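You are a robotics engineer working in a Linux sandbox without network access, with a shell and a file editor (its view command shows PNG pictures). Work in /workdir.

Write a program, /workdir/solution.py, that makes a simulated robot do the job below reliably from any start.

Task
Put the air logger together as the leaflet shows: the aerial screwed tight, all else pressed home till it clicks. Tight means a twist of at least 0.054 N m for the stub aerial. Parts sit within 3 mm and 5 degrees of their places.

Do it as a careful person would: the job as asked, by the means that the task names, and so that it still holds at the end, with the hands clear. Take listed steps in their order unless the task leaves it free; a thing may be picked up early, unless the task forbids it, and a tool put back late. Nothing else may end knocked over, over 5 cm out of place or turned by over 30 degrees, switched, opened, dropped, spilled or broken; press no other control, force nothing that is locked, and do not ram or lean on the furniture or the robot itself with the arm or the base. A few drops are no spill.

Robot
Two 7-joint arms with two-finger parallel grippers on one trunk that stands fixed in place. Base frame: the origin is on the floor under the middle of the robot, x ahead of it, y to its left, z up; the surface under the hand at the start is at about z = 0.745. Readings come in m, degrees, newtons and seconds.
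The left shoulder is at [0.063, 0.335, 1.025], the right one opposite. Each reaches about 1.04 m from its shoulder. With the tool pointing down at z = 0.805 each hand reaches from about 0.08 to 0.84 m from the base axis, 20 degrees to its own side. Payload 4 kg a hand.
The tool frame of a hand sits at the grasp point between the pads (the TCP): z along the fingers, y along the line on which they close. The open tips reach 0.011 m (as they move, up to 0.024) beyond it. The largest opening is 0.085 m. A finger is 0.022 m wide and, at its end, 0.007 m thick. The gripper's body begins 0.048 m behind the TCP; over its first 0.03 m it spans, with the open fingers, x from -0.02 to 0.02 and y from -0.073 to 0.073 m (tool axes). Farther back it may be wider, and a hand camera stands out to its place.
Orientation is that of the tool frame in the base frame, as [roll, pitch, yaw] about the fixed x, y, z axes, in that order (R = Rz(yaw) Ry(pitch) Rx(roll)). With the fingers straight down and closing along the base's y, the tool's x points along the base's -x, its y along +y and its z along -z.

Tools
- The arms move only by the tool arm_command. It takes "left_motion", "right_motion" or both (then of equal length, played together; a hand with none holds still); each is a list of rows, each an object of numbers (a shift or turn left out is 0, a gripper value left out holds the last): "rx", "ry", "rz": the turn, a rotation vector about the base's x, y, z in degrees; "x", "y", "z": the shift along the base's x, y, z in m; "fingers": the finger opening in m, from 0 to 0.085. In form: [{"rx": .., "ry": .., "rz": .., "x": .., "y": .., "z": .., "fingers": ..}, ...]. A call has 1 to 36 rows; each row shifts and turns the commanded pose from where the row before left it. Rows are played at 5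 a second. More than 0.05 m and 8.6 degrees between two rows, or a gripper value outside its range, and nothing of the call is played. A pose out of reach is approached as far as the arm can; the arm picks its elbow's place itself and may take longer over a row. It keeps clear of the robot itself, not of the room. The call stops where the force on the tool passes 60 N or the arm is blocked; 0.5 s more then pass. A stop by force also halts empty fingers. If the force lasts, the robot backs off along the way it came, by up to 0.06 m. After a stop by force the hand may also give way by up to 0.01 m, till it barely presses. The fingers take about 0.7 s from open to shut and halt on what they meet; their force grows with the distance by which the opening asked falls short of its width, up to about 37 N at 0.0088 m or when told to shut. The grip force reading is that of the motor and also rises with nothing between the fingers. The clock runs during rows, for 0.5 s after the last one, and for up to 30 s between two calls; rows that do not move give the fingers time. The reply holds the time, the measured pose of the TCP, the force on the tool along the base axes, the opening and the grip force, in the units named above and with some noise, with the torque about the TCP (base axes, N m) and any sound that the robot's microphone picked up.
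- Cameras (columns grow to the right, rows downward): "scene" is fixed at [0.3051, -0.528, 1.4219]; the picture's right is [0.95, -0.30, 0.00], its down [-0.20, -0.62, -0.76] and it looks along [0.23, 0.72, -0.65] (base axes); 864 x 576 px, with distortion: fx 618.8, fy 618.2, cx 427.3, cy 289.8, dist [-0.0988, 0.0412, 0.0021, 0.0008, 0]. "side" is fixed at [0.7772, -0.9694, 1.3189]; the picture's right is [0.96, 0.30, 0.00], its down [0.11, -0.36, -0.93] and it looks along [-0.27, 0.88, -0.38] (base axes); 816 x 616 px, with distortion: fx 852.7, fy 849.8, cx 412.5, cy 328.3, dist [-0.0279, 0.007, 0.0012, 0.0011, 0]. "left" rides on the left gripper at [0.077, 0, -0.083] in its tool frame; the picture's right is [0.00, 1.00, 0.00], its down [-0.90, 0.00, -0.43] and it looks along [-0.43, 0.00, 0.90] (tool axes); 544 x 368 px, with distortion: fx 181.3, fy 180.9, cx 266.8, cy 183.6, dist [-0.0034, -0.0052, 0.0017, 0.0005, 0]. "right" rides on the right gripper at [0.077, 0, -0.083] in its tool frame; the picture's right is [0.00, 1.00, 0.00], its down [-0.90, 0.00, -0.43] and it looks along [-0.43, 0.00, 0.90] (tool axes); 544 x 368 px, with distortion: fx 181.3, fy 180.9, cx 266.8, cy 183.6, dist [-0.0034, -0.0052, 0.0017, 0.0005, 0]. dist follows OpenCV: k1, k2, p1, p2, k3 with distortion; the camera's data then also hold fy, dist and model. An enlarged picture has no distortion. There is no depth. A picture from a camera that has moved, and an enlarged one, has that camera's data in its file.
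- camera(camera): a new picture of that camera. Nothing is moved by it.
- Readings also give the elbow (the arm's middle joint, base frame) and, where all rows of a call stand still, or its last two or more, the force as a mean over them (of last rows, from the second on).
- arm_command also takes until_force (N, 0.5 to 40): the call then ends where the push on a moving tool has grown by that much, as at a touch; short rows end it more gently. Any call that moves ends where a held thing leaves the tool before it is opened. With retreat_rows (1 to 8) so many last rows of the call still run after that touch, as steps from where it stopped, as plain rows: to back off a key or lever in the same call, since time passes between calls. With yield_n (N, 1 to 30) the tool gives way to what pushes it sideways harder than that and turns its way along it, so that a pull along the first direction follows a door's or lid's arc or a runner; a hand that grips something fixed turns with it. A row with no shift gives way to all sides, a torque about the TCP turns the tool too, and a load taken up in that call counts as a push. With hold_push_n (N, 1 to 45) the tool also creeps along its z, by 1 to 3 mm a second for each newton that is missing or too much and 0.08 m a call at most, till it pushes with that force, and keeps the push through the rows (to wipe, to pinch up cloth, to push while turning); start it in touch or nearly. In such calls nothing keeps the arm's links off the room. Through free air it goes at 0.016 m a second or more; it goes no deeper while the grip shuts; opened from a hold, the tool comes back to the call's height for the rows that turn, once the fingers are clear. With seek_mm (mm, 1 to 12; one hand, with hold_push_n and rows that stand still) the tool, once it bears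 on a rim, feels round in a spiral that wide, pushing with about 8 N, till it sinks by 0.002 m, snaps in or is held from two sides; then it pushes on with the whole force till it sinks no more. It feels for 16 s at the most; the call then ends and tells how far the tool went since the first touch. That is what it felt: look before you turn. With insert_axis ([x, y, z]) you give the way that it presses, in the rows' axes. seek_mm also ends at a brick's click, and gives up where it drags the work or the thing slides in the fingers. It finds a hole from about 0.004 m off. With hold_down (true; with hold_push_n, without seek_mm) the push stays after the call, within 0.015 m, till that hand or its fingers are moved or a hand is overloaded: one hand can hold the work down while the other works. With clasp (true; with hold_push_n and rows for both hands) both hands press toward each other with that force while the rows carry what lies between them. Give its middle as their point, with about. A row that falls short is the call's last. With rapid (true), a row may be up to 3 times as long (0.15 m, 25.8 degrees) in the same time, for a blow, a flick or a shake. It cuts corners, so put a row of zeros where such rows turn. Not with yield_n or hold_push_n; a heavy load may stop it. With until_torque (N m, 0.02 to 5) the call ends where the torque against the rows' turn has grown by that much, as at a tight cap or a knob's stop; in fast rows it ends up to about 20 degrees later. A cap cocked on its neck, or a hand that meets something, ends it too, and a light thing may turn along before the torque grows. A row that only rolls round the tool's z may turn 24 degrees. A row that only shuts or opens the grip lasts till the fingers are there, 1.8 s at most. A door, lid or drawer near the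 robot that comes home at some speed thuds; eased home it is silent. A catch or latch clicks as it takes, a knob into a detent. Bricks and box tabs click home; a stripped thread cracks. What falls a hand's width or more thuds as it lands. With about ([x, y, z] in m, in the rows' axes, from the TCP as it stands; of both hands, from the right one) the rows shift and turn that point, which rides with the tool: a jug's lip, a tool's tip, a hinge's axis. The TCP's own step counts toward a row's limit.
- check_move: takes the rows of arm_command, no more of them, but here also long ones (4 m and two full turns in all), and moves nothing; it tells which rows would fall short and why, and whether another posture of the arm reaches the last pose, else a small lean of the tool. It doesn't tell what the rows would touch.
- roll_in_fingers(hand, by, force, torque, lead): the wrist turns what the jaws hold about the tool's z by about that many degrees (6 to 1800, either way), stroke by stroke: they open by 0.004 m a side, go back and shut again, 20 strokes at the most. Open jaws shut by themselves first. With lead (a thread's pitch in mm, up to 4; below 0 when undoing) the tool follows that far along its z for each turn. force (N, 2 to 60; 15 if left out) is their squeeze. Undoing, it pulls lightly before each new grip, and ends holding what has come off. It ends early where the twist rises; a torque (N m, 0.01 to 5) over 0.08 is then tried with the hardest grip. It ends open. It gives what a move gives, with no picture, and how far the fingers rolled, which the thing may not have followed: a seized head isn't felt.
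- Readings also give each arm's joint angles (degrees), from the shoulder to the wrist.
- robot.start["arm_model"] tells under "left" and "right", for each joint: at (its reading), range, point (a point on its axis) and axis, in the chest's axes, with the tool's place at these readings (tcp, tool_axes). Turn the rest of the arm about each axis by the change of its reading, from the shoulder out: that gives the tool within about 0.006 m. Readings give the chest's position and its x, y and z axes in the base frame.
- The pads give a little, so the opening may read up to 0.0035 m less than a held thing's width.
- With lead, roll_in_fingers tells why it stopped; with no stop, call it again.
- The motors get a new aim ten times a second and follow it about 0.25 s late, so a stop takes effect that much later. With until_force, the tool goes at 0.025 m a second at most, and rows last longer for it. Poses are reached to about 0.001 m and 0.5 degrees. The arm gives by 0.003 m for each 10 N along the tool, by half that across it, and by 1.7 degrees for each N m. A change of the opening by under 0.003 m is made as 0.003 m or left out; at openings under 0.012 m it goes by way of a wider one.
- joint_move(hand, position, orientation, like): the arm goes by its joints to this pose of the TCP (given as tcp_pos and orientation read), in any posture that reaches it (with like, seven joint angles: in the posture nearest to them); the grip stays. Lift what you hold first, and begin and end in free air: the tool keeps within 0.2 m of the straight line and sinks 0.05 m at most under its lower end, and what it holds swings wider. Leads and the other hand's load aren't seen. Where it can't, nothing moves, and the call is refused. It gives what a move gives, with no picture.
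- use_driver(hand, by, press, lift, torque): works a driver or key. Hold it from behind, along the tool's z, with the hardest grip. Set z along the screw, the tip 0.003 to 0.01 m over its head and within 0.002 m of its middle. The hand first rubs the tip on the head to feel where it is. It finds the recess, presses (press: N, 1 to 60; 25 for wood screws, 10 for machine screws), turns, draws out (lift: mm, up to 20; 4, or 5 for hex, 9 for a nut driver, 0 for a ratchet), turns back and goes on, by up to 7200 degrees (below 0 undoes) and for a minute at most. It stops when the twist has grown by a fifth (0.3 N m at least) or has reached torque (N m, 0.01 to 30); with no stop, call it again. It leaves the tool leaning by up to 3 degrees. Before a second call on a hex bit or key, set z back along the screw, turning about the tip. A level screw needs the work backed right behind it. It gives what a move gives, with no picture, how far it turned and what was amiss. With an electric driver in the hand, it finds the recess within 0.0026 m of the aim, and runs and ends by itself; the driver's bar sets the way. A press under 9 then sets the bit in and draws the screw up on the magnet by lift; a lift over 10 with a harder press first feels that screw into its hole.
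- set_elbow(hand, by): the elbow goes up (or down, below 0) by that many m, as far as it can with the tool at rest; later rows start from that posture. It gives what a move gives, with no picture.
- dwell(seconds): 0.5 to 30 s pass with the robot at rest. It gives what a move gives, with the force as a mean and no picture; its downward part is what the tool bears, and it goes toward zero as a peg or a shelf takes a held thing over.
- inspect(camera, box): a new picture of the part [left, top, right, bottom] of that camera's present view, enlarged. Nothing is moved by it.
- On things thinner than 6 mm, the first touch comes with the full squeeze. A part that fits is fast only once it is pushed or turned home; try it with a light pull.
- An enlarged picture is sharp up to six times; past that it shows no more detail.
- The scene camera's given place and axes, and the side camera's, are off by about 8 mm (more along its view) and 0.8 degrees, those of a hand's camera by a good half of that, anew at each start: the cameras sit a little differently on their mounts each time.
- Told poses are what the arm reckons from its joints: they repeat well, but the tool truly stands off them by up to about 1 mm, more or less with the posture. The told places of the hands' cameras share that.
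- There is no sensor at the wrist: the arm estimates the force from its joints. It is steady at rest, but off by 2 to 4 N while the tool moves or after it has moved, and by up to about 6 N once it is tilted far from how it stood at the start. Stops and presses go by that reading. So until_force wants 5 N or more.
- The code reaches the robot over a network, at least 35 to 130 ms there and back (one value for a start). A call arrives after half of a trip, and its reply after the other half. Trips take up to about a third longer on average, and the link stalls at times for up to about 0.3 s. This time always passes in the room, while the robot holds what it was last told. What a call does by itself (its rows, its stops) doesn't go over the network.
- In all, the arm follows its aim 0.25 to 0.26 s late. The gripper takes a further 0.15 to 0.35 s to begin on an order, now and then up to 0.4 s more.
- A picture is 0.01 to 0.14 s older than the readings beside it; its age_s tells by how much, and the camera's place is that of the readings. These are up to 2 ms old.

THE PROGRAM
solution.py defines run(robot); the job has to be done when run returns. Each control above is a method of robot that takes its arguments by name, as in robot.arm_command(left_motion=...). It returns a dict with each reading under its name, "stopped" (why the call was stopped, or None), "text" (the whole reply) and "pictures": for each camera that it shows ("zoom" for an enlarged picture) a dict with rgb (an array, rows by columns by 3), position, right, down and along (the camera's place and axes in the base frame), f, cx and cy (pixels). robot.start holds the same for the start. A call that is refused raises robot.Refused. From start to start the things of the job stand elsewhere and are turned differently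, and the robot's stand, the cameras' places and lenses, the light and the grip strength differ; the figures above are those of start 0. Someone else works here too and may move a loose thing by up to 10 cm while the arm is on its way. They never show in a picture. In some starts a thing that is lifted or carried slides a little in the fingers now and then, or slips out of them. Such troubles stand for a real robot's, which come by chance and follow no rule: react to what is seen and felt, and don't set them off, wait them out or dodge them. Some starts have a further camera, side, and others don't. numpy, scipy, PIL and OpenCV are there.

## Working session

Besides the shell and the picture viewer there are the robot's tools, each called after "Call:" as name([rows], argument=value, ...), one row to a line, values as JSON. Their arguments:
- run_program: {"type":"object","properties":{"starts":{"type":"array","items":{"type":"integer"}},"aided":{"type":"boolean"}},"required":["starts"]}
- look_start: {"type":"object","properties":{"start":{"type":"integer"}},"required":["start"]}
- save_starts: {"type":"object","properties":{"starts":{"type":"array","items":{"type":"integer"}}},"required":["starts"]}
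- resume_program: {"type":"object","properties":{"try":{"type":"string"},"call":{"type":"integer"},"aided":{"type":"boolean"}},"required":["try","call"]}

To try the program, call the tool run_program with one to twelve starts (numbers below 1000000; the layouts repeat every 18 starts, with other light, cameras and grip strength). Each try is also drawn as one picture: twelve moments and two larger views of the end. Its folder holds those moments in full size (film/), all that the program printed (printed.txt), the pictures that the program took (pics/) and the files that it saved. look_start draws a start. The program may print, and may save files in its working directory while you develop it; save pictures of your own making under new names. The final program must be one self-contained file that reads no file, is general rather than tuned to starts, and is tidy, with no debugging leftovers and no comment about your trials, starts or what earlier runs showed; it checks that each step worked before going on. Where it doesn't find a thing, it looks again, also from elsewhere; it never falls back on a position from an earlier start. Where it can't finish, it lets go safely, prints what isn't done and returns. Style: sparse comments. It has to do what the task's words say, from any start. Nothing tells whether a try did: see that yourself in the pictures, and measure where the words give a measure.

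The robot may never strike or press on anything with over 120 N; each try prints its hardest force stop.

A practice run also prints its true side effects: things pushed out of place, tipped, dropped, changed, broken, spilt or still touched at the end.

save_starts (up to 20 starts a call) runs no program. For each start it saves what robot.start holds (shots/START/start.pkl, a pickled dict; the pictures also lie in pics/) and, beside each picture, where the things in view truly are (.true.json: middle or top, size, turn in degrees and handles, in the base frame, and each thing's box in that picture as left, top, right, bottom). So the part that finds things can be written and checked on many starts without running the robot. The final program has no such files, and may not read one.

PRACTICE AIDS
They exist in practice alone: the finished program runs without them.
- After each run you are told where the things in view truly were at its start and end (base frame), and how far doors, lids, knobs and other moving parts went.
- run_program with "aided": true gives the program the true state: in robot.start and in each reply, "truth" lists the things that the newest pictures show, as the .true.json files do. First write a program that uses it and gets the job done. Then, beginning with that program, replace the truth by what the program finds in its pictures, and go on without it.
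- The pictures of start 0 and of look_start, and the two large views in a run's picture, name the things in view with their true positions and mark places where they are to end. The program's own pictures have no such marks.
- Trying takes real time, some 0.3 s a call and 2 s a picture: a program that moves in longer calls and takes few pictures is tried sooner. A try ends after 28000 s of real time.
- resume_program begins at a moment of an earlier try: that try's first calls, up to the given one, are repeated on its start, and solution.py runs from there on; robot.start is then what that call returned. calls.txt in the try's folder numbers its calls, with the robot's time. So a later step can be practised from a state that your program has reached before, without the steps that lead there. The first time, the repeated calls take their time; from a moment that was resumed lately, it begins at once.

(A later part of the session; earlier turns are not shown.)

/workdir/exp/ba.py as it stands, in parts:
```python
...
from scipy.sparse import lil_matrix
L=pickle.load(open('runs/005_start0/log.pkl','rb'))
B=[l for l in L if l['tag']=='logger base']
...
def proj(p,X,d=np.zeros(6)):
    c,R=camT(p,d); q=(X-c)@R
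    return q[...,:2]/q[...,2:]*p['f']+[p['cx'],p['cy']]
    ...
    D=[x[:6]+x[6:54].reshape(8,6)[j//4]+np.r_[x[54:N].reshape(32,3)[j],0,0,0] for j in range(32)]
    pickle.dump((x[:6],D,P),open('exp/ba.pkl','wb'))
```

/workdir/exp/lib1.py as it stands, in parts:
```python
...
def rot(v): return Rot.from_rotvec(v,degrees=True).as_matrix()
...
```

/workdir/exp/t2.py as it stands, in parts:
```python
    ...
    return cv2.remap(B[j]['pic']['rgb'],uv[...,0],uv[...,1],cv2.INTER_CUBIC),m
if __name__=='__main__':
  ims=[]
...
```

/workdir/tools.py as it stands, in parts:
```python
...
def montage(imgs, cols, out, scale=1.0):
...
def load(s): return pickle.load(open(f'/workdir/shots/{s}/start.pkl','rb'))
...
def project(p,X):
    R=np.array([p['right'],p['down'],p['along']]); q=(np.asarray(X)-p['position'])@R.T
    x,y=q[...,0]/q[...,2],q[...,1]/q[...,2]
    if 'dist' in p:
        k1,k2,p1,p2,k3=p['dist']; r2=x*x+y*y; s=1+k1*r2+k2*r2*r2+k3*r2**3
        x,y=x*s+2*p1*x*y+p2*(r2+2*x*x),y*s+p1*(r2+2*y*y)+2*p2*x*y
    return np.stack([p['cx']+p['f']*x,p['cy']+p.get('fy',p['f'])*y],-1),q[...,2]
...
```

Call:
run_program(starts=[0], aided=true)

```text
start 0: the program ran to its end; ended at 217 s after 141 calls; force stops 0; side effects: none; picture: runs/008_start0/film.png
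truly, at the start (base frame, m): logger base middle [0.548, 0.219, 0.768], turned -149.0 degrees; battery pack middle [0.348, 0.227, 0.753], turned -1.0 degrees; dust sensor middle [0.485, 0.378, 0.753], turned -11.0 degrees; display module middle [0.374, 0.337, 0.757], turned -75.0 degrees; gas sensor middle [0.687, 0.233, 0.754], turned -111.0 degrees; logger cover middle [0.473, 0.002, 0.759], turned -68.0 degrees; inlet cap middle [0.524, -0.174, 0.753], turned -155.0 degrees; menu knob middle [0.349, -0.064, 0.753], turned -173.0 degrees; stub aerial middle [0.677, 0.012, 0.79], turned 80.0 degrees; air logger leaflet middle [0.844, 0.129, 0.878], turned -84.0 degrees; aerial holder middle [0.677, 0.012, 0.752], turned -100.0 degrees
truly, at the end (base frame, m): logger base middle [0.548, 0.219, 0.768], turned -149.0 degrees; battery pack middle [0.349, 0.226, 0.753], turned -1.0 degrees; dust sensor middle [0.485, 0.378, 0.753], turned -11.0 degrees; display module middle [0.374, 0.337, 0.757], turned -75.0 degrees; gas sensor middle [0.687, 0.231, 0.754], turned -109.0 degrees; logger cover middle [0.472, 0.003, 0.759], turned -68.0 degrees; inlet cap middle [0.526, -0.174, 0.753], turned -164.0 degrees; menu knob middle [0.349, -0.065, 0.753], turned -166.0 degrees; stub aerial middle [0.677, 0.012, 0.79], turned 78.0 degrees; clogged fan middle [0.435, -0.62, 0.755], turned -90.0 degrees; steel thumb nut middle [0.545, -0.492, 0.849], turned -90.0 degrees; fan guard middle [0.545, -0.45, 0.839], turned -90.0 degrees; dust filter middle [0.545, -0.45, 0.831], turned -90.0 degrees; aerial holder middle [0.677, 0.012, 0.752], turned -100.0 degrees; steel thumb nut middle [0.545, -0.408, 0.849], turned -90.0 degrees; fan shroud middle [0.545, -0.45, 0.822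], turned -90.0 degrees
.0 -> [ 18.8  16.6   0.6  95.5  -0.1  68.  -18. ] 14.5
gas sensor 0.0164
[ 0.4502 -0.1007  0.9995] [-0.0072 -0.9668 -0.2554] [-10.   47.8 -43.2 111.6 -88.1  40.1  62.7]
[ 0.4501 -0.1     1.0006] [ 0.0004 -0.5736 -0.8192] [ 33.1  26.4   0.5  91.7 -40.2  48.9  -8.9]
jmove [ 18.3  16.6   0.   95.6  -0.   67.8 -18.3] 0.0 -> [ 18.4  16.6   0.1  95.4   0.   68.  -18.3] 41.7
logger cover 0.058
[ 0.4498 -0.1003  0.9985] [ 0.0042 -0.9659 -0.2588] [-10.1  47.6 -43.5 112.4 -89.7  39.5  63.9]
[ 0.4503 -0.0999  1.0013] [ 0.0029 -0.575  -0.8181] [ 32.7  26.3   0.   91.8 -40.   48.6  -9.1]
STOP stopped in row 5 (left hand): the force on the tool changed by as much as was asked; the commanded pose now lies on the row's line, as far along as the tool got
jmove [ 18.3  16.6   0.   95.6  -0.   67.8 -18.3] 0.0 -> [ 18.7  16.4   0.5  95.7   0.   67.7 -18.2] 71.0
inlet cap 0.0269
[ 0.4508 -0.1003  1.0003] [-0.0008 -0.9655 -0.2605] [-17.7  55.4 -58.4 111.5 -81.3  26.6  60.9]
[ 0.4505 -0.0995  1.0016] [-0.001  -0.5736 -0.8192] [ 28.7  26.6  -5.8  91.3 -36.5  47.6 -11.8]
jmove [ 18.3  16.6   0.   95.6  -0.   67.8 -18.3] 0.0 -> [ 19.   16.5   1.3  95.6  -0.6  67.8 -17.9] 100.9
menu knob 0.0195
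[ 0.4504 -0.0999  1.0006] [ 0.0064 -0.965  -0.2622] [-20.5  60.1 -65.7 111.9 -77.1  19.   59.2]
[ 0.4497 -0.1     0.9999] [-0.0049 -0.575  -0.8181] [ 27.3  27.   -8.   91.3 -35.4  47.1 -12.5]
jmove [ 18.3  16.6   0.   95.6  -0.   67.8 -18.3] 0.0 -> [ 18.7  16.7   0.5  95.6  -0.2  67.9 -18.3] 130.5
stub aerial 0.012
[ 0.4504 -0.1002  0.9995] [-0.0022 -0.9664 -0.2571] [-10.7  48.1 -44.3 111.8 -88.2  39.1  62.5]
[ 0.4502 -0.0999  1.0003] [ 0.0029 -0.5721 -0.8201] [ 32.8  26.3   0.   91.8 -39.8  48.5  -9.3]
jmove [ 18.3  16.6   0.   95.6  -0.   67.8 -18.3] 0.0 -> [ 19.2  16.6   1.2  95.6  -0.3  67.8 -18.2] 159.9
display module 0.026
[ 0.4506 -0.1006  0.9999] [ 0.0043 -0.9664 -0.2571] [ -2.1  42.8 -30.2 112.4 -93.1  49.4  63.5]
[ 0.4498 -0.1008  0.9992] [-0.0024 -0.575  -0.8181] [ 37.6  26.5   7.1  91.9 -44.   50.6  -6.2]
jmove [ 18.3  16.6   0.   95.6  -0.   67.8 -18.3] 0.0 -> [ 18.7  16.4   0.5  96.   -0.2  67.5 -18.2] 193.6
battery pack 0.042
[ 0.4507 -0.0996  0.9996] [ 0.0047 -0.9668 -0.2554] [-20.5  60.3 -65.2 111.8 -77.5  19.7  60. ]
[ 0.4499 -0.1007  1.0008] [-0.0059 -0.5707 -0.8211] [ 27.7  27.   -7.6  90.9 -35.   47.4 -13. ]
STOP stopped in row 4 (left hand): the force on the tool changed by as much as was asked; the commanded pose now lies on the row's line, as far along as the tool got
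```

```bash
cd /workdir; grep -v jmove runs/008_start0/printed.txt | cut -c1-150; python3 -c "
from tools import *
L=pickle.load(open('runs/008_start0/log.pkl','rb'))
g=lambda im:(255*(im/230.).clip(0,1)**0.7).astype(np.uint8)
U=[l for l in L if l['tag'].startswith('under')]
montage([g(l['pic']['rgb']) if 'cover' in l['tag'] else cv2.resize(g(l['pic']['rgb'])[108:508,143:673],(816,616),interpolation=cv2.INTER_CUBIC) for l in U],4,'pics/m.png',0.58)
"
```

```text
gas sensor 0.0164
[ 0.4502 -0.1007  0.9995] [-0.0072 -0.9668 -0.2554] [-10.   47.8 -43.2 111.6 -88.1  40.1  62.7]
[ 0.4501 -0.1     1.0006] [ 0.0004 -0.5736 -0.8192] [ 33.1  26.4   0.5  91.7 -40.2  48.9  -8.9]
logger cover 0.058
[ 0.4498 -0.1003  0.9985] [ 0.0042 -0.9659 -0.2588] [-10.1  47.6 -43.5 112.4 -89.7  39.5  63.9]
[ 0.4503 -0.0999  1.0013] [ 0.0029 -0.575  -0.8181] [ 32.7  26.3   0.   91.8 -40.   48.6  -9.1]
STOP stopped in row 5 (left hand): the force on the tool changed by as much as was asked; the commanded pose now lies on the row's line, as far along 
inlet cap 0.0269
[ 0.4508 -0.1003  1.0003] [-0.0008 -0.9655 -0.2605] [-17.7  55.4 -58.4 111.5 -81.3  26.6  60.9]
[ 0.4505 -0.0995  1.0016] [-0.001  -0.5736 -0.8192] [ 28.7  26.6  -5.8  91.3 -36.5  47.6 -11.8]
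menu knob 0.0195
[ 0.4504 -0.0999  1.0006] [ 0.0064 -0.965  -0.2622] [-20.5  60.1 -65.7 111.9 -77.1  19.   59.2]
[ 0.4497 -0.1     0.9999] [-0.0049 -0.575  -0.8181] [ 27.3  27.   -8.   91.3 -35.4  47.1 -12.5]
stub aerial 0.012
[ 0.4504 -0.1002  0.9995] [-0.0022 -0.9664 -0.2571] [-10.7  48.1 -44.3 111.8 -88.2  39.1  62.5]
[ 0.4502 -0.0999  1.0003] [ 0.0029 -0.5721 -0.8201] [ 32.8  26.3   0.   91.8 -39.8  48.5  -9.3]
display module 0.026
[ 0.4506 -0.1006  0.9999] [ 0.0043 -0.9664 -0.2571] [ -2.1  42.8 -30.2 112.4 -93.1  49.4  63.5]
[ 0.4498 -0.1008  0.9992] [-0.0024 -0.575  -0.8181] [ 37.6  26.5   7.1  91.9 -44.   50.6  -6.2]
battery pack 0.042
[ 0.4507 -0.0996  0.9996] [ 0.0047 -0.9668 -0.2554] [-20.5  60.3 -65.2 111.8 -77.5  19.7  60. ]
[ 0.4499 -0.1007  1.0008] [-0.0059 -0.5707 -0.8211] [ 27.7  27.   -7.6  90.9 -35.   47.4 -13. ]
STOP stopped in row 4 (left hand): the force on the tool changed by as much as was asked; the commanded pose now lies on the row's line, as far along 
```

View /workdir/pics/m.png

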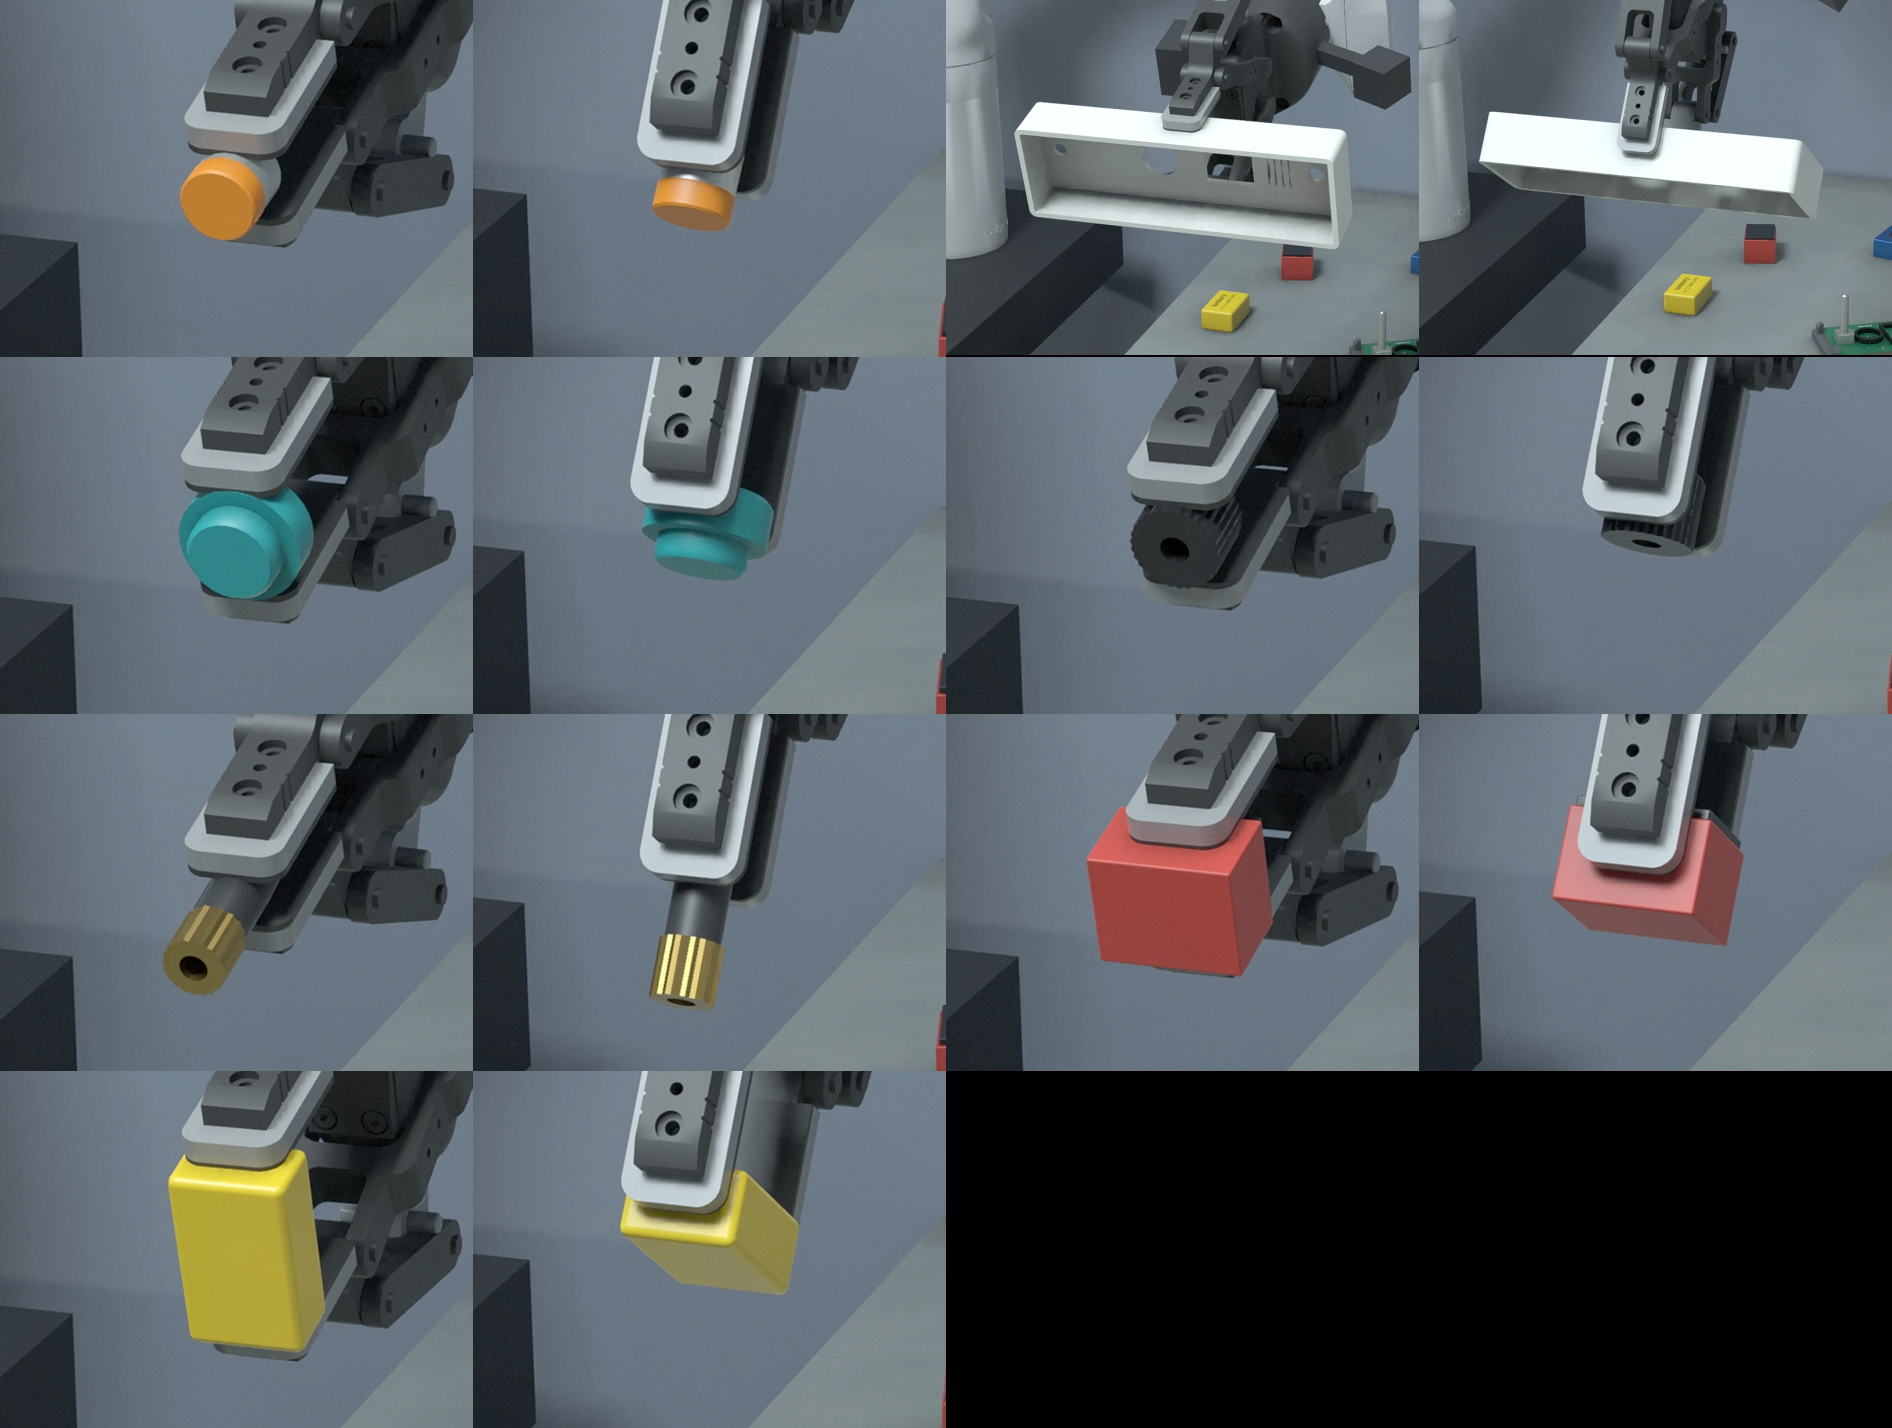

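```bash
cd /workdir; cat > exp/t3.py <<'E'
from ba import *
d0,D,P=pickle.load(open('exp/ba.pkl','rb'))
C=[l for l in L if l['tag']=='logger cover']
Tc=(np.array([0.473,0.002,0.745]),rot([0,0,-68]))
def orth(l,z,xr=(-95,95),yr=(-33,33),res=0.1):
    xs=np.arange(xr[0],xr[1],res); ys=np.arange(yr[1],yr[0],-res)
    G=np.stack(list(np.meshgrid(xs,ys))+[np.full((len(ys),len(xs)),z)],-1)/1000@Tc[1].T+Tc[0]
    uv=proj(l['pic'],G,d0).astype(np.float32)
    m=((uv[...,0]>2)&(uv[...,0]<541)&(uv[...,1]>2)&(uv[...,1]<368))
    return cv2.remap(l['pic']['rgb'],uv[...,0],uv[...,1],cv2.INTER_CUBIC),m
S=0;M=0
for j in range(24):
    if j%4==0: continue
    im,m=orth(C[j],28.3); S=S+im*m[...,None].astype(float); M=M+m
im=(S/np.maximum(M,1)[...,None]).astype(np.uint8)
for x in range(-90,91,10): im[::6,int((x+95)*10)]=(255,0,0); cv2.putText(im,str(x),(int((x+95)*10),15),0,0.5,(255,255,0))
for y in range(-30,31,10): im[int((33-y)*10),::6]=(255,0,0)
montage([im],1,'pics/m.png')
E
python3 exp/t3.py
mkdir -p src; cat > src/a_shapes.py <<'E'
"""Assembles the air logger. Lengths are in mm and angles in degrees."""
import math
from dataclasses import dataclass

import cv2
import numpy as np
from scipy.optimize import least_squares
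from scipy.spatial import ConvexHull
from scipy.spatial.transform import Rotation

TABLE = 745.0


# ---------------------------------------------------------------- poses

def turn(vector):
    return Rotation.from_rotvec(vector, degrees=True).as_matrix()


def pose(x=0.0, y=0.0, z=0.0, rx=0.0, ry=0.0, rz=0.0):
    T = np.eye(4)
    T[:3, :3] = turn([rx, ry, rz])
    T[:3, 3] = x, y, z
    return T


def twist(T):
    return np.r_[T[:3, 3], Rotation.from_matrix(T[:3, :3]).as_rotvec(degrees=True)]


def inverse(T):
    return np.linalg.inv(T)


def apply(T, points):
    return np.asarray(points, float) @ T[:3, :3].T + T[:3, 3]


def heading(vector):
    return math.degrees(math.atan2(vector[1], vector[0]))


def wrap(angle):
    return (angle + 180.0) % 360.0 - 180.0


def tilt(T):
    return math.degrees(math.acos(np.clip(T[2, 2], -1.0, 1.0)))


def norm(vector):
    return float(np.linalg.norm(vector))


# ---------------------------------------------------------------- shapes

# A tint is the mix of red, green and blue that is higher inside an edge than outside.
ANY = (0.0, 0.0, 0.0)
LIGHT = (0.33, 0.34, 0.33)
DARK = (-0.33, -0.34, -0.33)
YELLOW = (0.4, 0.4, -0.8)
BLUE = (-0.7, 0.0, 0.7)
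RED = (0.8, -0.4, -0.4)
TEAL = (-0.8, 0.4, 0.4)
GREEN = (-0.6, 0.8, -0.2)
ORANGE = (0.7, 0.0, -0.7)
ON_BOARD = (0.2, -0.9, 0.0)
IN_RIM = (-0.2, 0.9, 0.0)


def circle(radius, x=0.0, count=48):
    angles = np.linspace(0, 2 * np.pi, count, endpoint=False)
    return np.c_[x + radius * np.cos(angles), radius * np.sin(angles)]


def oblong(length, width, x=0.0, corner=0.0):
    angles = np.radians(np.linspace(0, 90, 5) if corner else [45.0])
    arcs = []
    for quarter, (sx, sy) in enumerate([(1, 1), (-1, 1), (-1, -1), (1, -1)]):
        a = angles + quarter * np.pi / 2
        middle = [x + sx * (length / 2 - corner), sy * (width / 2 - corner)]
        arcs.append(middle + corner * np.c_[np.cos(a), np.sin(a)])
    return np.vstack(arcs)


def level(curve, z):
    return np.c_[curve, np.full(len(curve), z)]


def prism(curve, low, high):
    return np.vstack([level(curve, low), level(curve, high)])


def lathe(profile, x=0.0):
    return np.vstack([level(circle(radius, x), z) for radius, z in profile])


def rounded_box(length, width, height, radius):
    layers = []
    for a in np.radians([0, 22.5, 45, 67.5, 90]):
        inset, rise = radius * (1 - math.cos(a)), radius * (1 - math.sin(a))
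        curve = oblong(length - 2 * inset, width - 2 * inset, 0, max(radius - inset, 0.01))
        layers += [level(curve, rise), level(curve, height - rise)]
    return np.vstack(layers)


def resample(ring, lengths, step):
    """Evenly spaced points and directions on a closed polygon."""
    ends = np.cumsum(lengths)
    at = (np.arange(max(8, int(ends[-1] / step))) + 0.5)
    at *= ends[-1] / len(at)
    side = np.searchsorted(ends, at)
    along = (np.roll(ring, -1, axis=0) - ring)[side]
    points = ring[side] + along * (1 - (ends[side] - at) / lengths[side])[:, None]
    return points, along / np.linalg.norm(along, axis=1)[:, None]


class Solid:
    """A convex body: it shows its silhouette if it has a tint, and hides what is behind it."""

    def __init__(self, points, tint=None):
        hull = ConvexHull(points)
        self.points = np.asarray(points, float)[hull.vertices]
        self.planes = np.unique(hull.equations.round(4), axis=0)
        self.tint = tint

    def edge(self, eye, step):
        rays = self.points - eye
        ahead = rays.mean(axis=0) / norm(rays.mean(axis=0))
        right = np.cross(ahead, np.eye(3)[np.argmin(abs(ahead))])
        right /= norm(right)
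        depth = rays @ ahead
        flat = rays @ np.c_[right, np.cross(right, ahead)] * (depth.mean() / depth)[:, None]
        order = cv2.convexHull(flat.astype(np.float32), returnPoints=False)[:, 0]
        lengths = np.linalg.norm(np.roll(flat[order], -1, axis=0) - flat[order], axis=1)
        return resample(self.points[order], lengths + 1e-9, step)

    def hides(self, points, eye, margin):
        depth = points @ self.planes[:, :3].T + self.planes[:, 3] - margin
        slope = (eye - points) @ self.planes[:, :3].T
        crossing = -depth / np.where(abs(slope) < 1e-9, 1e-9, slope)
        enter = np.where(slope < 0, crossing, 0.0).max(axis=1)
        leave = np.where(slope >= 0, crossing, 1.0).min(axis=1)
        return enter < leave


class Line:
    """A level curve; for a wall, its height is `facing` where its outside looks at the eye."""

    def __init__(self, curve, z, tint, facing=None):
        self.curve, self.z, self.tint = curve, z, tint
        self.facing = z if facing is None else facing

    def edge(self, eye, step):
        lengths = np.linalg.norm(np.roll(self.curve, -1, axis=0) - self.curve, axis=1)
        points, along = resample(self.curve, lengths, step)
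        outward = along[:, ::-1] * [1, -1]
        faces = ((eye[:2] - points) * outward).sum(axis=1) > 0
        return np.c_[points, np.where(faces, self.facing, self.z)], level(along, 0.0)


class Shape:
    def __init__(self, *pieces):
        self.solids = [p for p in pieces if isinstance(p, Solid)]
        self.edges = [p for p in pieces if p.tint is not None]
        self.points = np.vstack([s.points for s in self.solids])
        self.low, self.high = self.points.min(axis=0), self.points.max(axis=0)
        self.middle = (self.low + self.high) / 2
        self.radius = float(np.linalg.norm(self.points - self.middle, axis=1).max())

    def hides(self, points, eye, margin):
        return np.any([s.hides(points, eye, margin) for s in self.solids], axis=0)

    def outline(self, eye, step):
        """Points, directions, tints and piece numbers of the edges that the eye sees."""
        found = [piece.edge(eye, step) for piece in self.edges]
        points, along = (np.vstack(column) for column in zip(*found))
        piece = np.repeat(np.arange(len(found)), [len(p) for p, _ in found])
        tints = np.array([edge.tint for edge in self.edges])[piece]
        seen = ~self.hides(points, eye, -0.08)
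        return points[seen], along[seen], tints[seen], piece[seen]
E
```

```text
(no output)
```

View /workdir/pics/m.png

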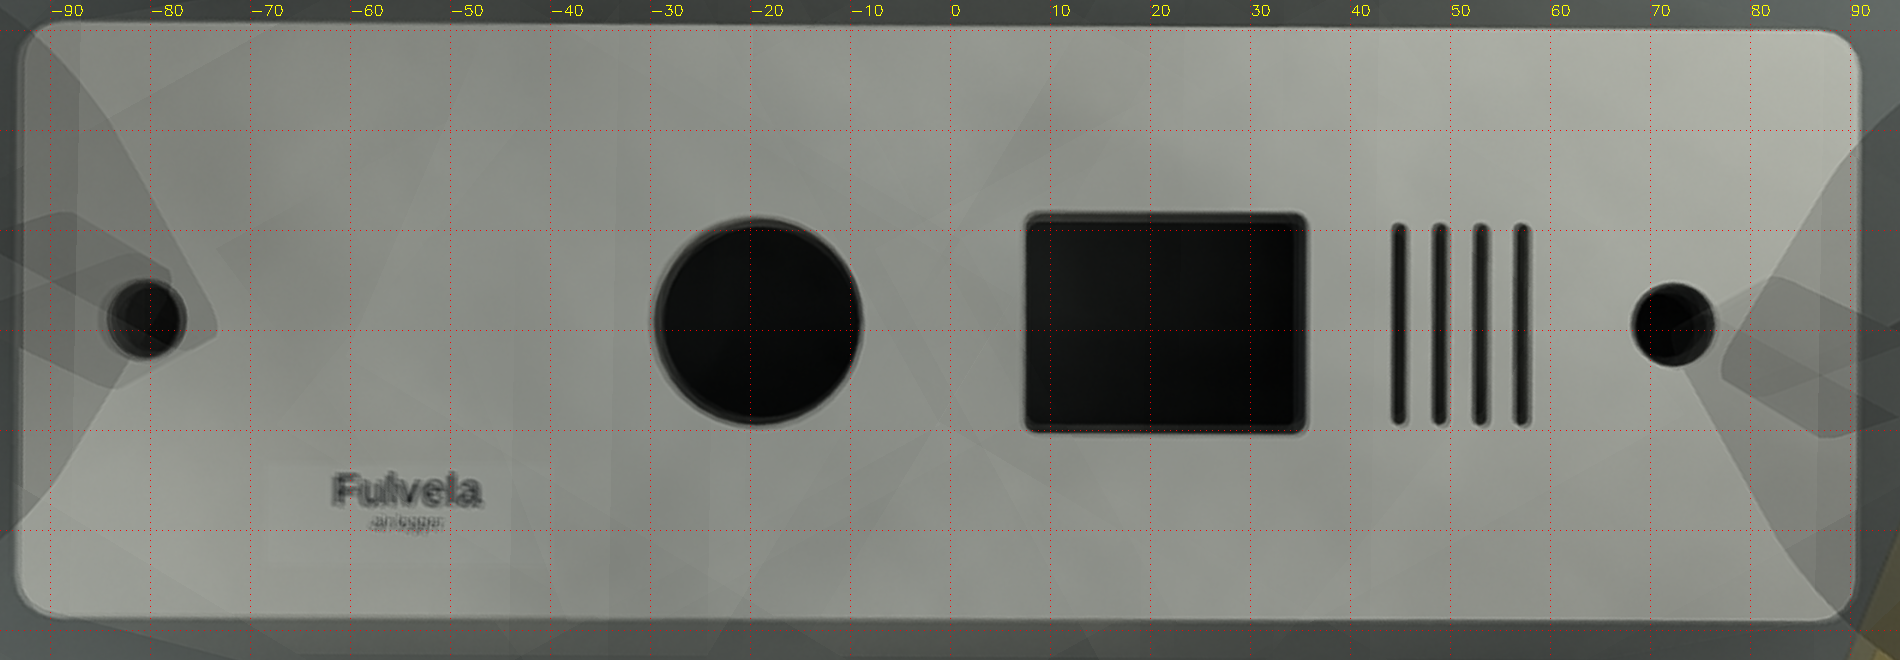

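```bash
cd /workdir; cat > src/c_fit.py <<'E'


# ---------------------------------------------------------------- fitting shapes to pictures

class View:
    """An enlarged picture, its camera's pose and the things that block it."""

    def __init__(self, picture, camera, blockers=()):
        self.rgb = cv2.GaussianBlur(picture["rgb"].astype(np.float32), (0, 0), 0.9)
        self.f, self.centre = picture["f"], np.array([picture["cx"], picture["cy"]])
        self.size = np.array(self.rgb.shape[1::-1])
        self.camera, self.blockers = camera, list(blockers)
        grain = np.median(abs(self.rgb[:, 2:] - self.rgb[:, :-2])) / 2
        self.floor = 0.6 + 3.0 * grain

    def project(self, points):
        local = apply(inverse(self.camera), points)
        depth = np.maximum(local[..., 2:], 1e-3)
        return local[..., :2] / depth * self.f + self.centre, local

    def within(self, pixels, margin=0):
        return ((pixels >= margin) & (pixels <= self.size - 1 - margin)).all(axis=-1)

    def sample(self, image, pixels):
        pixels = np.clip(pixels, -1e4, 1e4).astype(np.float32)
        return cv2.remap(image, pixels[..., 0], pixels[..., 1], cv2.INTER_LINEAR,
                         borderMode=cv2.BORDER_REPLICATE)

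    def scale(self, point):
        """Millimetres per pixel at a point."""
        return max(self.project(point)[1][2], 30.0) / self.f

    def blocked(self, points, margin=1.0):
        hidden = np.zeros(len(points), bool)
        for shape, T in self.blockers:
            back = inverse(T)
            hidden |= shape.hides(apply(back, points), apply(back, self.camera[:3, 3]), margin)
        return hidden

    def outline(self, shape, T, spacing=5.0):
        """Visible edge points in the room, their inward picture normals, tints and pieces."""
        step = spacing * self.scale(apply(T, shape.middle))
        points, along, tints, piece = shape.outline(apply(inverse(T), self.camera[:3, 3]), step)
        points, along = apply(T, points), along @ T[:3, :3].T
        pixels = self.project(points)[0]
        tangent = self.project(points + 0.1 * along)[0] - pixels
        normals = tangent[:, ::-1] * [1, -1] / (np.linalg.norm(tangent, axis=1)[:, None] + 1e-9)
        keep = self.within(pixels, 3)
        keep[keep] = ~self.blocked(points[keep])
        return points[keep], normals[keep], tints[keep], piece[keep]

    def edges(self, pixels, normals, tints, reach):
        """Offsets and strengths of the edge peaks along each normal."""
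        steps = np.arange(-reach - 2, reach + 3)
        colour = self.sample(self.rgb, pixels[:, None] + steps[:, None] * normals[:, None])
        change = (colour[:, 2:] - colour[:, :-2]) / 2
        signal = np.where(tints.any(axis=1)[:, None], np.einsum("nsc,nc->ns", change, tints),
                          np.linalg.norm(change, axis=2) / 1.7)
        before, here, after = signal[:, :-2], signal[:, 1:-1], signal[:, 2:]
        peak = (here > before) & (here >= after) & (here > self.floor)
        shift = (after - before) / (2 * np.maximum(2 * here - before - after, 1e-6))
        return steps[2:-2] + np.where(peak, shift, 0.0), np.where(peak, here, 0.0)


@dataclass
class Fit:
    T: np.ndarray
    score: float
    spread: np.ndarray = None


FREE = 1e3
RESTING = (FREE, FREE, 0.4, 0.1, 0.1, FREE)


def refine(shape, views, T, sigma=RESTING, frame=None, reaches=(3.0, 1.5, 0.7, 0.4)):
    """Moves a shape onto its edges. `sigma` is how far it may go in `frame`, per axis."""
    if frame is None:
        frame = pose(*apply(T, shape.middle))
    rest, prior = inverse(frame) @ T, np.diag(1 / np.square(sigma))
    shift, score = np.zeros(6), 0.0
    for reach in reaches:
        moved = frame @ pose(*shift)
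        seen = [edge_rows(shape, view, moved @ rest, moved, reach) for view in views]
        seen = [rows for rows in seen if rows is not None]
        if not seen:
            return Fit(T, 0.0)
        step = np.zeros(6)
        for narrowing in (1.0, 0.7, 0.5, 0.35, 0.25):
            normal, pull, hits = prior.copy(), -prior @ shift, []
            for slopes, offsets, strengths, span, floor in seen:
                width = max(span * narrowing, 0.8)
                gaps = offsets - (slopes @ step)[:, None]
                best = np.argmax(np.sqrt(strengths) / (1 + (gaps / width) ** 2), axis=1)
                pick = np.arange(len(best)), best
                weight = strengths[pick] / (strengths[pick] + 3 * floor)
                weight /= (1 + (gaps[pick] / width) ** 2) ** 2
                weight *= 250 / max(len(best), 40)
                normal += slopes.T @ (slopes * weight[:, None])
                pull += slopes.T @ (weight * offsets[pick])
                hits.append(((abs(gaps) < 1.2) & (strengths > 1.5 * floor)).any(axis=1))
            step = np.linalg.solve(normal + 1e-3 * np.eye(6), pull)
        shift += step
        hits = np.concatenate(hits)
        score = hits.sum() / max(len(hits), 25)
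    return Fit(frame @ pose(*shift) @ rest, float(score), np.linalg.inv(normal))


def edge_rows(shape, view, T, frame, reach):
    points, normals, tints, _ = view.outline(shape, T)
    if len(points) < 6:
        return None
    pixels, local = view.project(points)
    span = int(np.clip(reach / view.scale(points.mean(axis=0)), 2, 40))
    offsets, strengths = view.edges(pixels, normals, tints, span)
    slope = np.c_[normals, -(normals * local[:, :2]).sum(axis=1) / local[:, 2]]
    slope = slope * view.f / local[:, 2:] @ view.camera[:3, :3].T @ frame[:3, :3]
    lever = np.radians(apply(inverse(frame), points))
    return np.c_[slope, np.cross(lever, slope)], offsets, strengths, span, view.floor


def search(shape, view, poses, radius, step, keep=4):
    """Slides each trial pose over the bench and returns the best matching ones."""
    cell = step / view.scale(apply(poses[0], shape.middle))
    shrink = min(1.0, 1.5 / cell)
    small = cv2.resize(view.rgb, None, fx=shrink, fy=shrink, interpolation=cv2.INTER_AREA)
    small = cv2.GaussianBlur(small, (0, 0), max(0.6 * cell * shrink, 0.5))
    dy, dx = np.gradient(small, axis=(0, 1))
    ticks = np.arange(-int(radius / step), int(radius / step) + 1) * step
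    shifts = np.array([(x, y, 0.0) for x in ticks for y in ticks if math.hypot(x, y) <= radius])
    fields, found = {}, []
    for T in poses:
        length = 2 * np.pi * shape.radius / view.scale(apply(T, shape.middle))
        points, normals, tints, _ = view.outline(shape, T, max(3.0, length / 70))
        if len(points) < 12:
            continue
        pixels = view.project(points[:, None] + shifts)[0]
        inside, pixels = view.within(pixels), (pixels + 0.5) * shrink - 0.5
        total = np.zeros(len(shifts))
        for tint in np.unique(tints, axis=0):
            if tuple(tint) not in fields:
                fields[tuple(tint)] = edge_field(dx, dy, tint, 1.5 + view.floor)
            rows = (tints == tint).all(axis=1)
            nx, ny = normals[rows].T
            want = np.c_[nx, ny] if tint.any() else np.c_[nx * nx - ny * ny, 2 * nx * ny]
            match = np.einsum("nsc,nc->ns", view.sample(fields[tuple(tint)], pixels[rows]), want)
            total += (np.maximum(match, 0) ** 2 * inside[rows]).sum(axis=0)
        best = int(np.argmax(total))
        found.append(Fit(pose(*shifts[best]) @ T, total[best] / len(points)))
    return sorted(found, key=lambda fit: -fit.score)[:keep]


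def edge_field(dx, dy, tint, floor):
    """Edge directions, of unit length where the edge is strong; doubled angles if untinted."""
    if tint.any():
        field = np.dstack([dx @ tint, dy @ tint])
        return (field / np.hypot(np.linalg.norm(field, axis=2), floor)[..., None]).astype(np.float32)
    field = np.dstack([(dx * dx - dy * dy).mean(axis=2), (2 * dx * dy).mean(axis=2)])
    return (field / ((dx * dx + dy * dy).mean(axis=2) + floor ** 2)[..., None]).astype(np.float32)
E
cat > exp/dims.py <<'E'
import sys; sys.path.insert(0,'/workdir')
from tools import montage
import pickle
exec(open('/workdir/src/a_shapes.py').read()); exec(open('/workdir/src/c_fit.py').read())
np.set_printoptions(precision=3,suppress=True,linewidth=200)
from scipy.spatial import cKDTree
def told(p):
    T=np.eye(4); T[:3,:3]=Rotation.from_matrix(np.array([p['right'],p['down'],p['along']]).T).as_matrix(); T[:3,3]=np.array(p['position'])*1000; return T
def draw(view,shape,T,img=None,col=(255,0,255),k=2):
    if img is None: img=cv2.resize((255*(view.rgb/230).clip(0,1)**0.7).astype(np.uint8),None,fx=k,fy=k,interpolation=cv2.INTER_CUBIC)
    P,n,t,_=view.outline(shape,T)
    if len(P):
        uv=view.project(P)[0]; o,s=view.edges(uv,n,t,3); hit=((abs(o)<1.2)&(s>1.5*view.floor)).any(1)
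        for (u,v),h in zip((uv+0.5)*k-0.5,hit): cv2.circle(img,(int(round(u)),int(round(v))),1,(0,255,0) if h else (255,0,0),-1)
    return img
def base(d):
    P=[Solid(prism(oblong(d['L'],d['W'],0,4),0,d['hp'])),Line(oblong(d['pl'],d['pw'],0,3),d['z'],GREEN)]
    for i in '123':
        x,l,w=d['x'+i],d['l'+i],d['w'+i]
        P+=[Line(oblong(l+2*d['out'],w+2*d['out'],x),d['zr'],ON_BOARD,d['z']),Line(oblong(l+2*d['in'],w+2*d['in'],x),d['z'],IN_RIM,d['zi'])]
    P+=[Line(circle(d['ro'],d['x4']),d['zr'],ON_BOARD,d['z']),Line(circle(d['ri'],d['x4']),d['z'],IN_RIM,d['zr'])]
    for i in '1234':
        for k in (-1.5,-.5,.5,1.5): P.append(Line(oblong(d['padl'],d['padw'],d['x'+i]+k*d['pitch']),d['z'],(0.8,-0.3,-0.5)))
    P+=[Solid(lathe([(d['ra'],8),(d['ra'],d['ha']-1),(d['ra']-1,d['ha'])],d['xa']),ANY),Solid(lathe([(d['rs'],8),(d['rs'],d['hs']-1),(d['rs']-1,d['hs'])],d['xs']),ANY)]
    P+=[Solid(prism(oblong(d['e'],d['e'],d['xs']),8,d['he']),ANY)]
    return Shape(*P)
def cover(d):
    z=d['h']
    return Shape(Solid(prism(oblong(d['L'],d['W'],0,d['r']),0,z),LIGHT),Line(circle(d['ra'],d['xa']),z,DARK),Line(circle(d['rc'],d['xc']),z,DARK),Line(circle(d['rs'],d['xs']),z,DARK),
      Line(oblong(d['wl'],d['ww'],d['xw'],1.2),z,DARK),*[Line(oblong(d['sl'],d['sw'],d['xg']+k*d['p'],0.6),z,DARK) for k in(-1.5,-.5,.5,1.5)])
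M={
'logger base':(base,dict(L=182,W=58.6,hp=6,pl=166.4,pw=50.8,z=8,zr=12,zi=11,x1=-56.2,l1=26,w1=42,x2=-18.6,l2=36,w2=36,x3=22,l3=32,w3=26,out=2.6,ro=11.1,ri=8.8,x4=53.5,padl=1.5,padw=5.2,pitch=3.05,ra=3,ha=45,xa=-79.5,rs=3,hs=46,xs=73.3,e=12,he=16,**{'in':0.4}),
   'L W hp l1 w1 l2 w2 l3 w3'),
'logger cover':(cover,dict(L=183,W=59,r=4,h=29,ra=4.1,xa=-79,rc=10.3,xc=-18,rs=4.1,xs=73,wl=28,ww=22,xw=22.5,sl=1.6,sw=20.4,xg=52,p=4.05),''),
'battery pack':(lambda d:Shape(Solid(rounded_box(d['l'],d['w'],d['h'],d['r']),YELLOW)),dict(l=26,w=42,h=17,r=1.5),''),
'dust sensor':(lambda d:Shape(Solid(rounded_box(d['l'],d['w'],d['h'],d['r']),BLUE),Line(circle(d['rf']),d['h'],(0.7,0,-0.7))),dict(l=36,w=36,h=16,r=0.7,rf=12),''),
'display module':(lambda d:Shape(Solid(rounded_box(d['l'],d['w'],d['h'],d['r']),RED),Solid(prism(oblong(d['sl'],d['sw']),d['h'],d['H']),ANY)),dict(l=32,w=26,h=21.5,r=0.7,sl=30,sw=24,H=23),''),
'gas sensor':(lambda d:Shape(Solid(lathe([(d['r']-0.6,0),(d['r'],0.6),(d['r'],d['h'])]),ORANGE),Line(circle(d['rc']),d['h'],BLUE),Solid(lathe([(d['rc'],d['h']),(d['rc'],d['hc']),(d['rt'],d['H'])]),ANY),Line(circle(d['rm']),d['H'],ANY),Line(circle(d['rt']),d['H'],ANY)),dict(r=8.5,h=6,rc=8.1,hc=15.5,rt=6.3,H=18,rm=5.3),''),
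'inlet cap':(lambda d:Shape(Solid(lathe([(d['r'],d['h']),(d['r'],d['hc']),(d['rt'],d['H'])]),TEAL),Solid(lathe([(9,0),(10,1),(10,d['h'])]),TEAL)),dict(r=13.6,h=6,hc=14.5,rt=12,H=16),''),
'menu knob':(lambda d:Shape(Solid(lathe([(d['r'],0),(d['r'],d['hc']),(d['rt'],d['H'])]),DARK)),dict(r=9.8,hc=15,rt=8.8,H=16),''),
'stub aerial':(lambda d:Shape(Solid(lathe([(d['r'],0),(d['r'],d['h'])]),ANY),Solid(lathe([(d['r1'],d['h']),(d['r1'],d['h1']),(d['r2'],d['h2']),(d['r3'],d['H'])]),DARK)),dict(r=7,h=14,r1=6.2,h1=30,r2=4.2,h2=75,r3=2.5,H=78),''),
}
def measure(name,logs,D,show=True,iters=5,T0=None):
    build,d,fixed=M[name]; d=dict(d); keys=[k for k in d if k not in fixed.split()]
    V=[View(l['pic'],told(l['pic'])@pose(*D)) for l in logs]
    t=logs[0]['truth'][name]; T=pose(t['centre'][0]*1000,t['centre'][1]*1000,t['foot_top_z'][0]*1000,rz=t['yaw']) if T0 is None else T0
    grp={}; gi=[grp.setdefault(tuple(np.round(l['pic']['position'],2)),len(grp)) for l in logs]; off=np.zeros((len(grp),3)); cams=[v.camera.copy() for v in V]
    T=refine(build(d),V,T).T
    for it in range(iters):
        S=build(d); obs=[]
        for v in V:
            P,n,tn,pc=v.outline(S,T,6.0)
            uv=v.project(P)[0]; R=[8,5,3,2,2,2,2][it]; o,s=v.edges(uv,n,tn,R); b=np.argmax(np.sqrt(s)/(1+(o/(R/2))**2),1); i=np.arange(len(b)); ok=s[i,b]>2*v.floor
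            obs.append((uv[ok]+o[i,b][ok,None]*n[ok],n[ok],pc[ok],P[ok]))
        def res(S,T):
            out=[]
            for v,(e,n,pc,P0) in zip(V,obs):
                eye=apply(inverse(T),v.camera[:3,3]); r=np.zeros(len(e))
                for k in np.unique(pc):
                    P,_=S.edges[k].edge(eye,0.15); m=pc==k; uv=v.project(apply(T,P))[0]
                    j=cKDTree(uv).query(v.project(P0[m])[0])[1]; r[m]=((e[m]-uv[j])*n[m]).sum(1)
                out.append(r)
            return np.concatenate(out)
        r=res(S,T); J=[]
        for k in keys: J.append((res(build({**d,k:d[k]+0.03}),T)-r)/0.03)
        for k in range(6): J.append((res(S,T@pose(*np.eye(6)[k]*0.02))-r)/0.02)
        own=np.concatenate([np.full(len(o[0]),g) for o,g in zip(obs,gi)])
        dk=[(res(S,pose(*-np.eye(3)[k]*0.03)@T)-r)/0.03 for k in range(3)]
        for g in range(len(grp)):
            for k in range(3): J.append(dk[k]*(own==g))
        J=np.array(J).T; J[abs(J).max(1)>40]=0
        pr=np.r_[np.full(len(keys),1/1.5**2),1e-3,1e-3,1/0.4**2,1/0.05**2,1/0.05**2,1e-1,np.full(off.size,1/0.2**2)]
        x0=np.r_[[d[k]-M[name][1][k] for k in keys],0,0,T[2,3]-t['foot_top_z'][0]*1000,0,0,0,off.ravel()]; x=np.zeros(J.shape[1])
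        for _ in range(8):
            c=[3,2,1,0.6,0.5,0.5,0.5][it]; w=1/(1+((r+J@x)/c)**2)**2
            H=J.T@(J*w[:,None])+np.diag(pr); x=-np.linalg.solve(H,J.T@(w*r)+pr*x0)
        for k,dx in zip(keys,x): d[k]+=dx
        T=T@pose(*x[len(keys):len(keys)+6]); off+=x[len(keys)+6:].reshape(-1,3)
        for v,c,g in zip(V,cams,gi): v.camera=pose(*off[g])@c
    sd=np.sqrt(np.diag(np.linalg.inv(H)))
    print(name,len(V),'views; median',np.median(abs(r+J@x)).round(3),'pose',twist(T),'off',off.std(0))
    print('  ',', '.join(f'{k}={d[k]:.2f}({s:.2f})' for k,s in zip(keys,sd)))
    return [draw(v,build(d),T) for v in V]
if __name__=='__main__':
    L=pickle.load(open('runs/005_start0/log.pkl','rb')); d0=pickle.load(open('exp/ba.pkl','rb'))[0]
    ims=[]
    for n in sys.argv[1:] or M:
        logs=[l for l in L if l['tag']==n]
        if n.startswith('logger'): logs=[l for i,l in enumerate(logs) if i%4]
        im=measure(n,logs,d0); ims+=[im[0],im[-1]] if len(sys.argv)==1 else im[:6]
    montage(ims,3 if len(sys.argv)>1 else 4,'pics/m.png',0.55 if len(sys.argv)>1 else 0.45)
E
time python3 exp/dims.py
```

```text
logger base 24 views; median 0.126 pose [ 547.471  219.692  745.515   -0.076    0.187 -149.321] off [0.242 0.248 0.281]
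   pl=165.78(0.08), pw=50.60(0.03), z=8.06(0.06), zr=12.10(0.06), zi=11.03(0.06), x1=-55.60(0.03), x2=-18.22(0.02), x3=22.23(0.02), out=2.52(0.01), ro=11.11(0.01), ri=8.91(0.01), x4=53.57(0.03), padl=1.55(0.01), padw=5.19(0.02), pitch=3.03(0.00), ra=2.89(0.01), ha=41.51(0.11), xa=-78.85(0.05), rs=3.01(0.01), hs=46.41(0.09), xs=72.76(0.04), e=11.93(0.04), he=15.38(0.09), in=0.43(0.01)
logger cover 18 views; median 0.075 pose [473.381   3.265 745.108   0.062   0.179 -68.208] off [0.037 0.089 0.13 ]
   L=182.96(0.14), W=58.99(0.05), r=4.09(0.07), h=28.80(0.10), ra=3.97(0.02), xa=-79.25(0.07), rc=10.48(0.01), xc=-18.30(0.03), rs=4.17(0.02), xs=73.16(0.06), wl=28.32(0.03), ww=22.20(0.03), xw=22.35(0.03), sl=1.49(0.01), sw=20.03(0.05), xg=51.82(0.04), p=4.07(0.01)
battery pack 6 views; median 0.097 pose [348.078 227.563 745.722   0.128   0.06   -0.867] off [0.186 0.129 0.141]
   l=26.36(0.04), w=42.53(0.05), h=17.18(0.06), r=1.97(0.06)
dust sensor 4 views; median 0.103 pose [484.748 378.508 745.304   0.123   0.097 -11.189] off [0.03  0.048 0.103]
   l=36.60(0.06), w=36.62(0.07), h=16.52(0.09), r=1.06(0.07), rf=11.19(0.01)
display module 4 views; median 0.085 pose [373.622 337.381 745.7    -0.142   0.1   -74.767] off [0.12  0.067 0.07 ]
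   l=32.60(0.07), w=26.47(0.07), h=23.05(0.10), r=0.74(0.12), sl=30.16(0.06), sw=24.17(0.05), H=23.80(0.08)
gas sensor 4 views; median 0.129 pose [ 687.202  234.363  745.476   -0.071    0.129 -120.079] off [0.068 0.094 0.043]
   r=8.61(0.04), h=6.03(0.14), rc=8.35(0.02), hc=14.66(0.19), rt=6.59(0.01), H=18.43(0.11), rm=5.60(0.01)
inlet cap 4 views; median 0.124 pose [ 524.336 -172.888  745.144   -0.136    0.007 -154.789] off [0.102 0.074 0.127]
   r=13.69(0.02), h=6.44(0.32), hc=15.62(0.31), rt=12.00(1.50), H=16.13(1.28)
menu knob 6 views; median 0.289 pose [ 349.071  -63.906  745.824    0.04    -0.002 -156.499] off [0.152 0.17  0.076]
   r=10.16(0.02), hc=14.45(0.11), rt=9.41(0.08), H=15.91(0.11)
stub aerial 4 views; median 0.16 pose [677.253  12.579 750.928   0.158  -0.05   80.42 ] off [0.102 0.052 0.027]
   r=7.03(0.05), h=11.14(0.45), r1=6.30(0.05), h1=30.48(1.04), r2=4.08(0.04), h2=76.46(0.28), r3=2.50(1.50), H=78.00(1.50)
real	0m49.392s
user	0m53.522s
sys	0m0.713s
```

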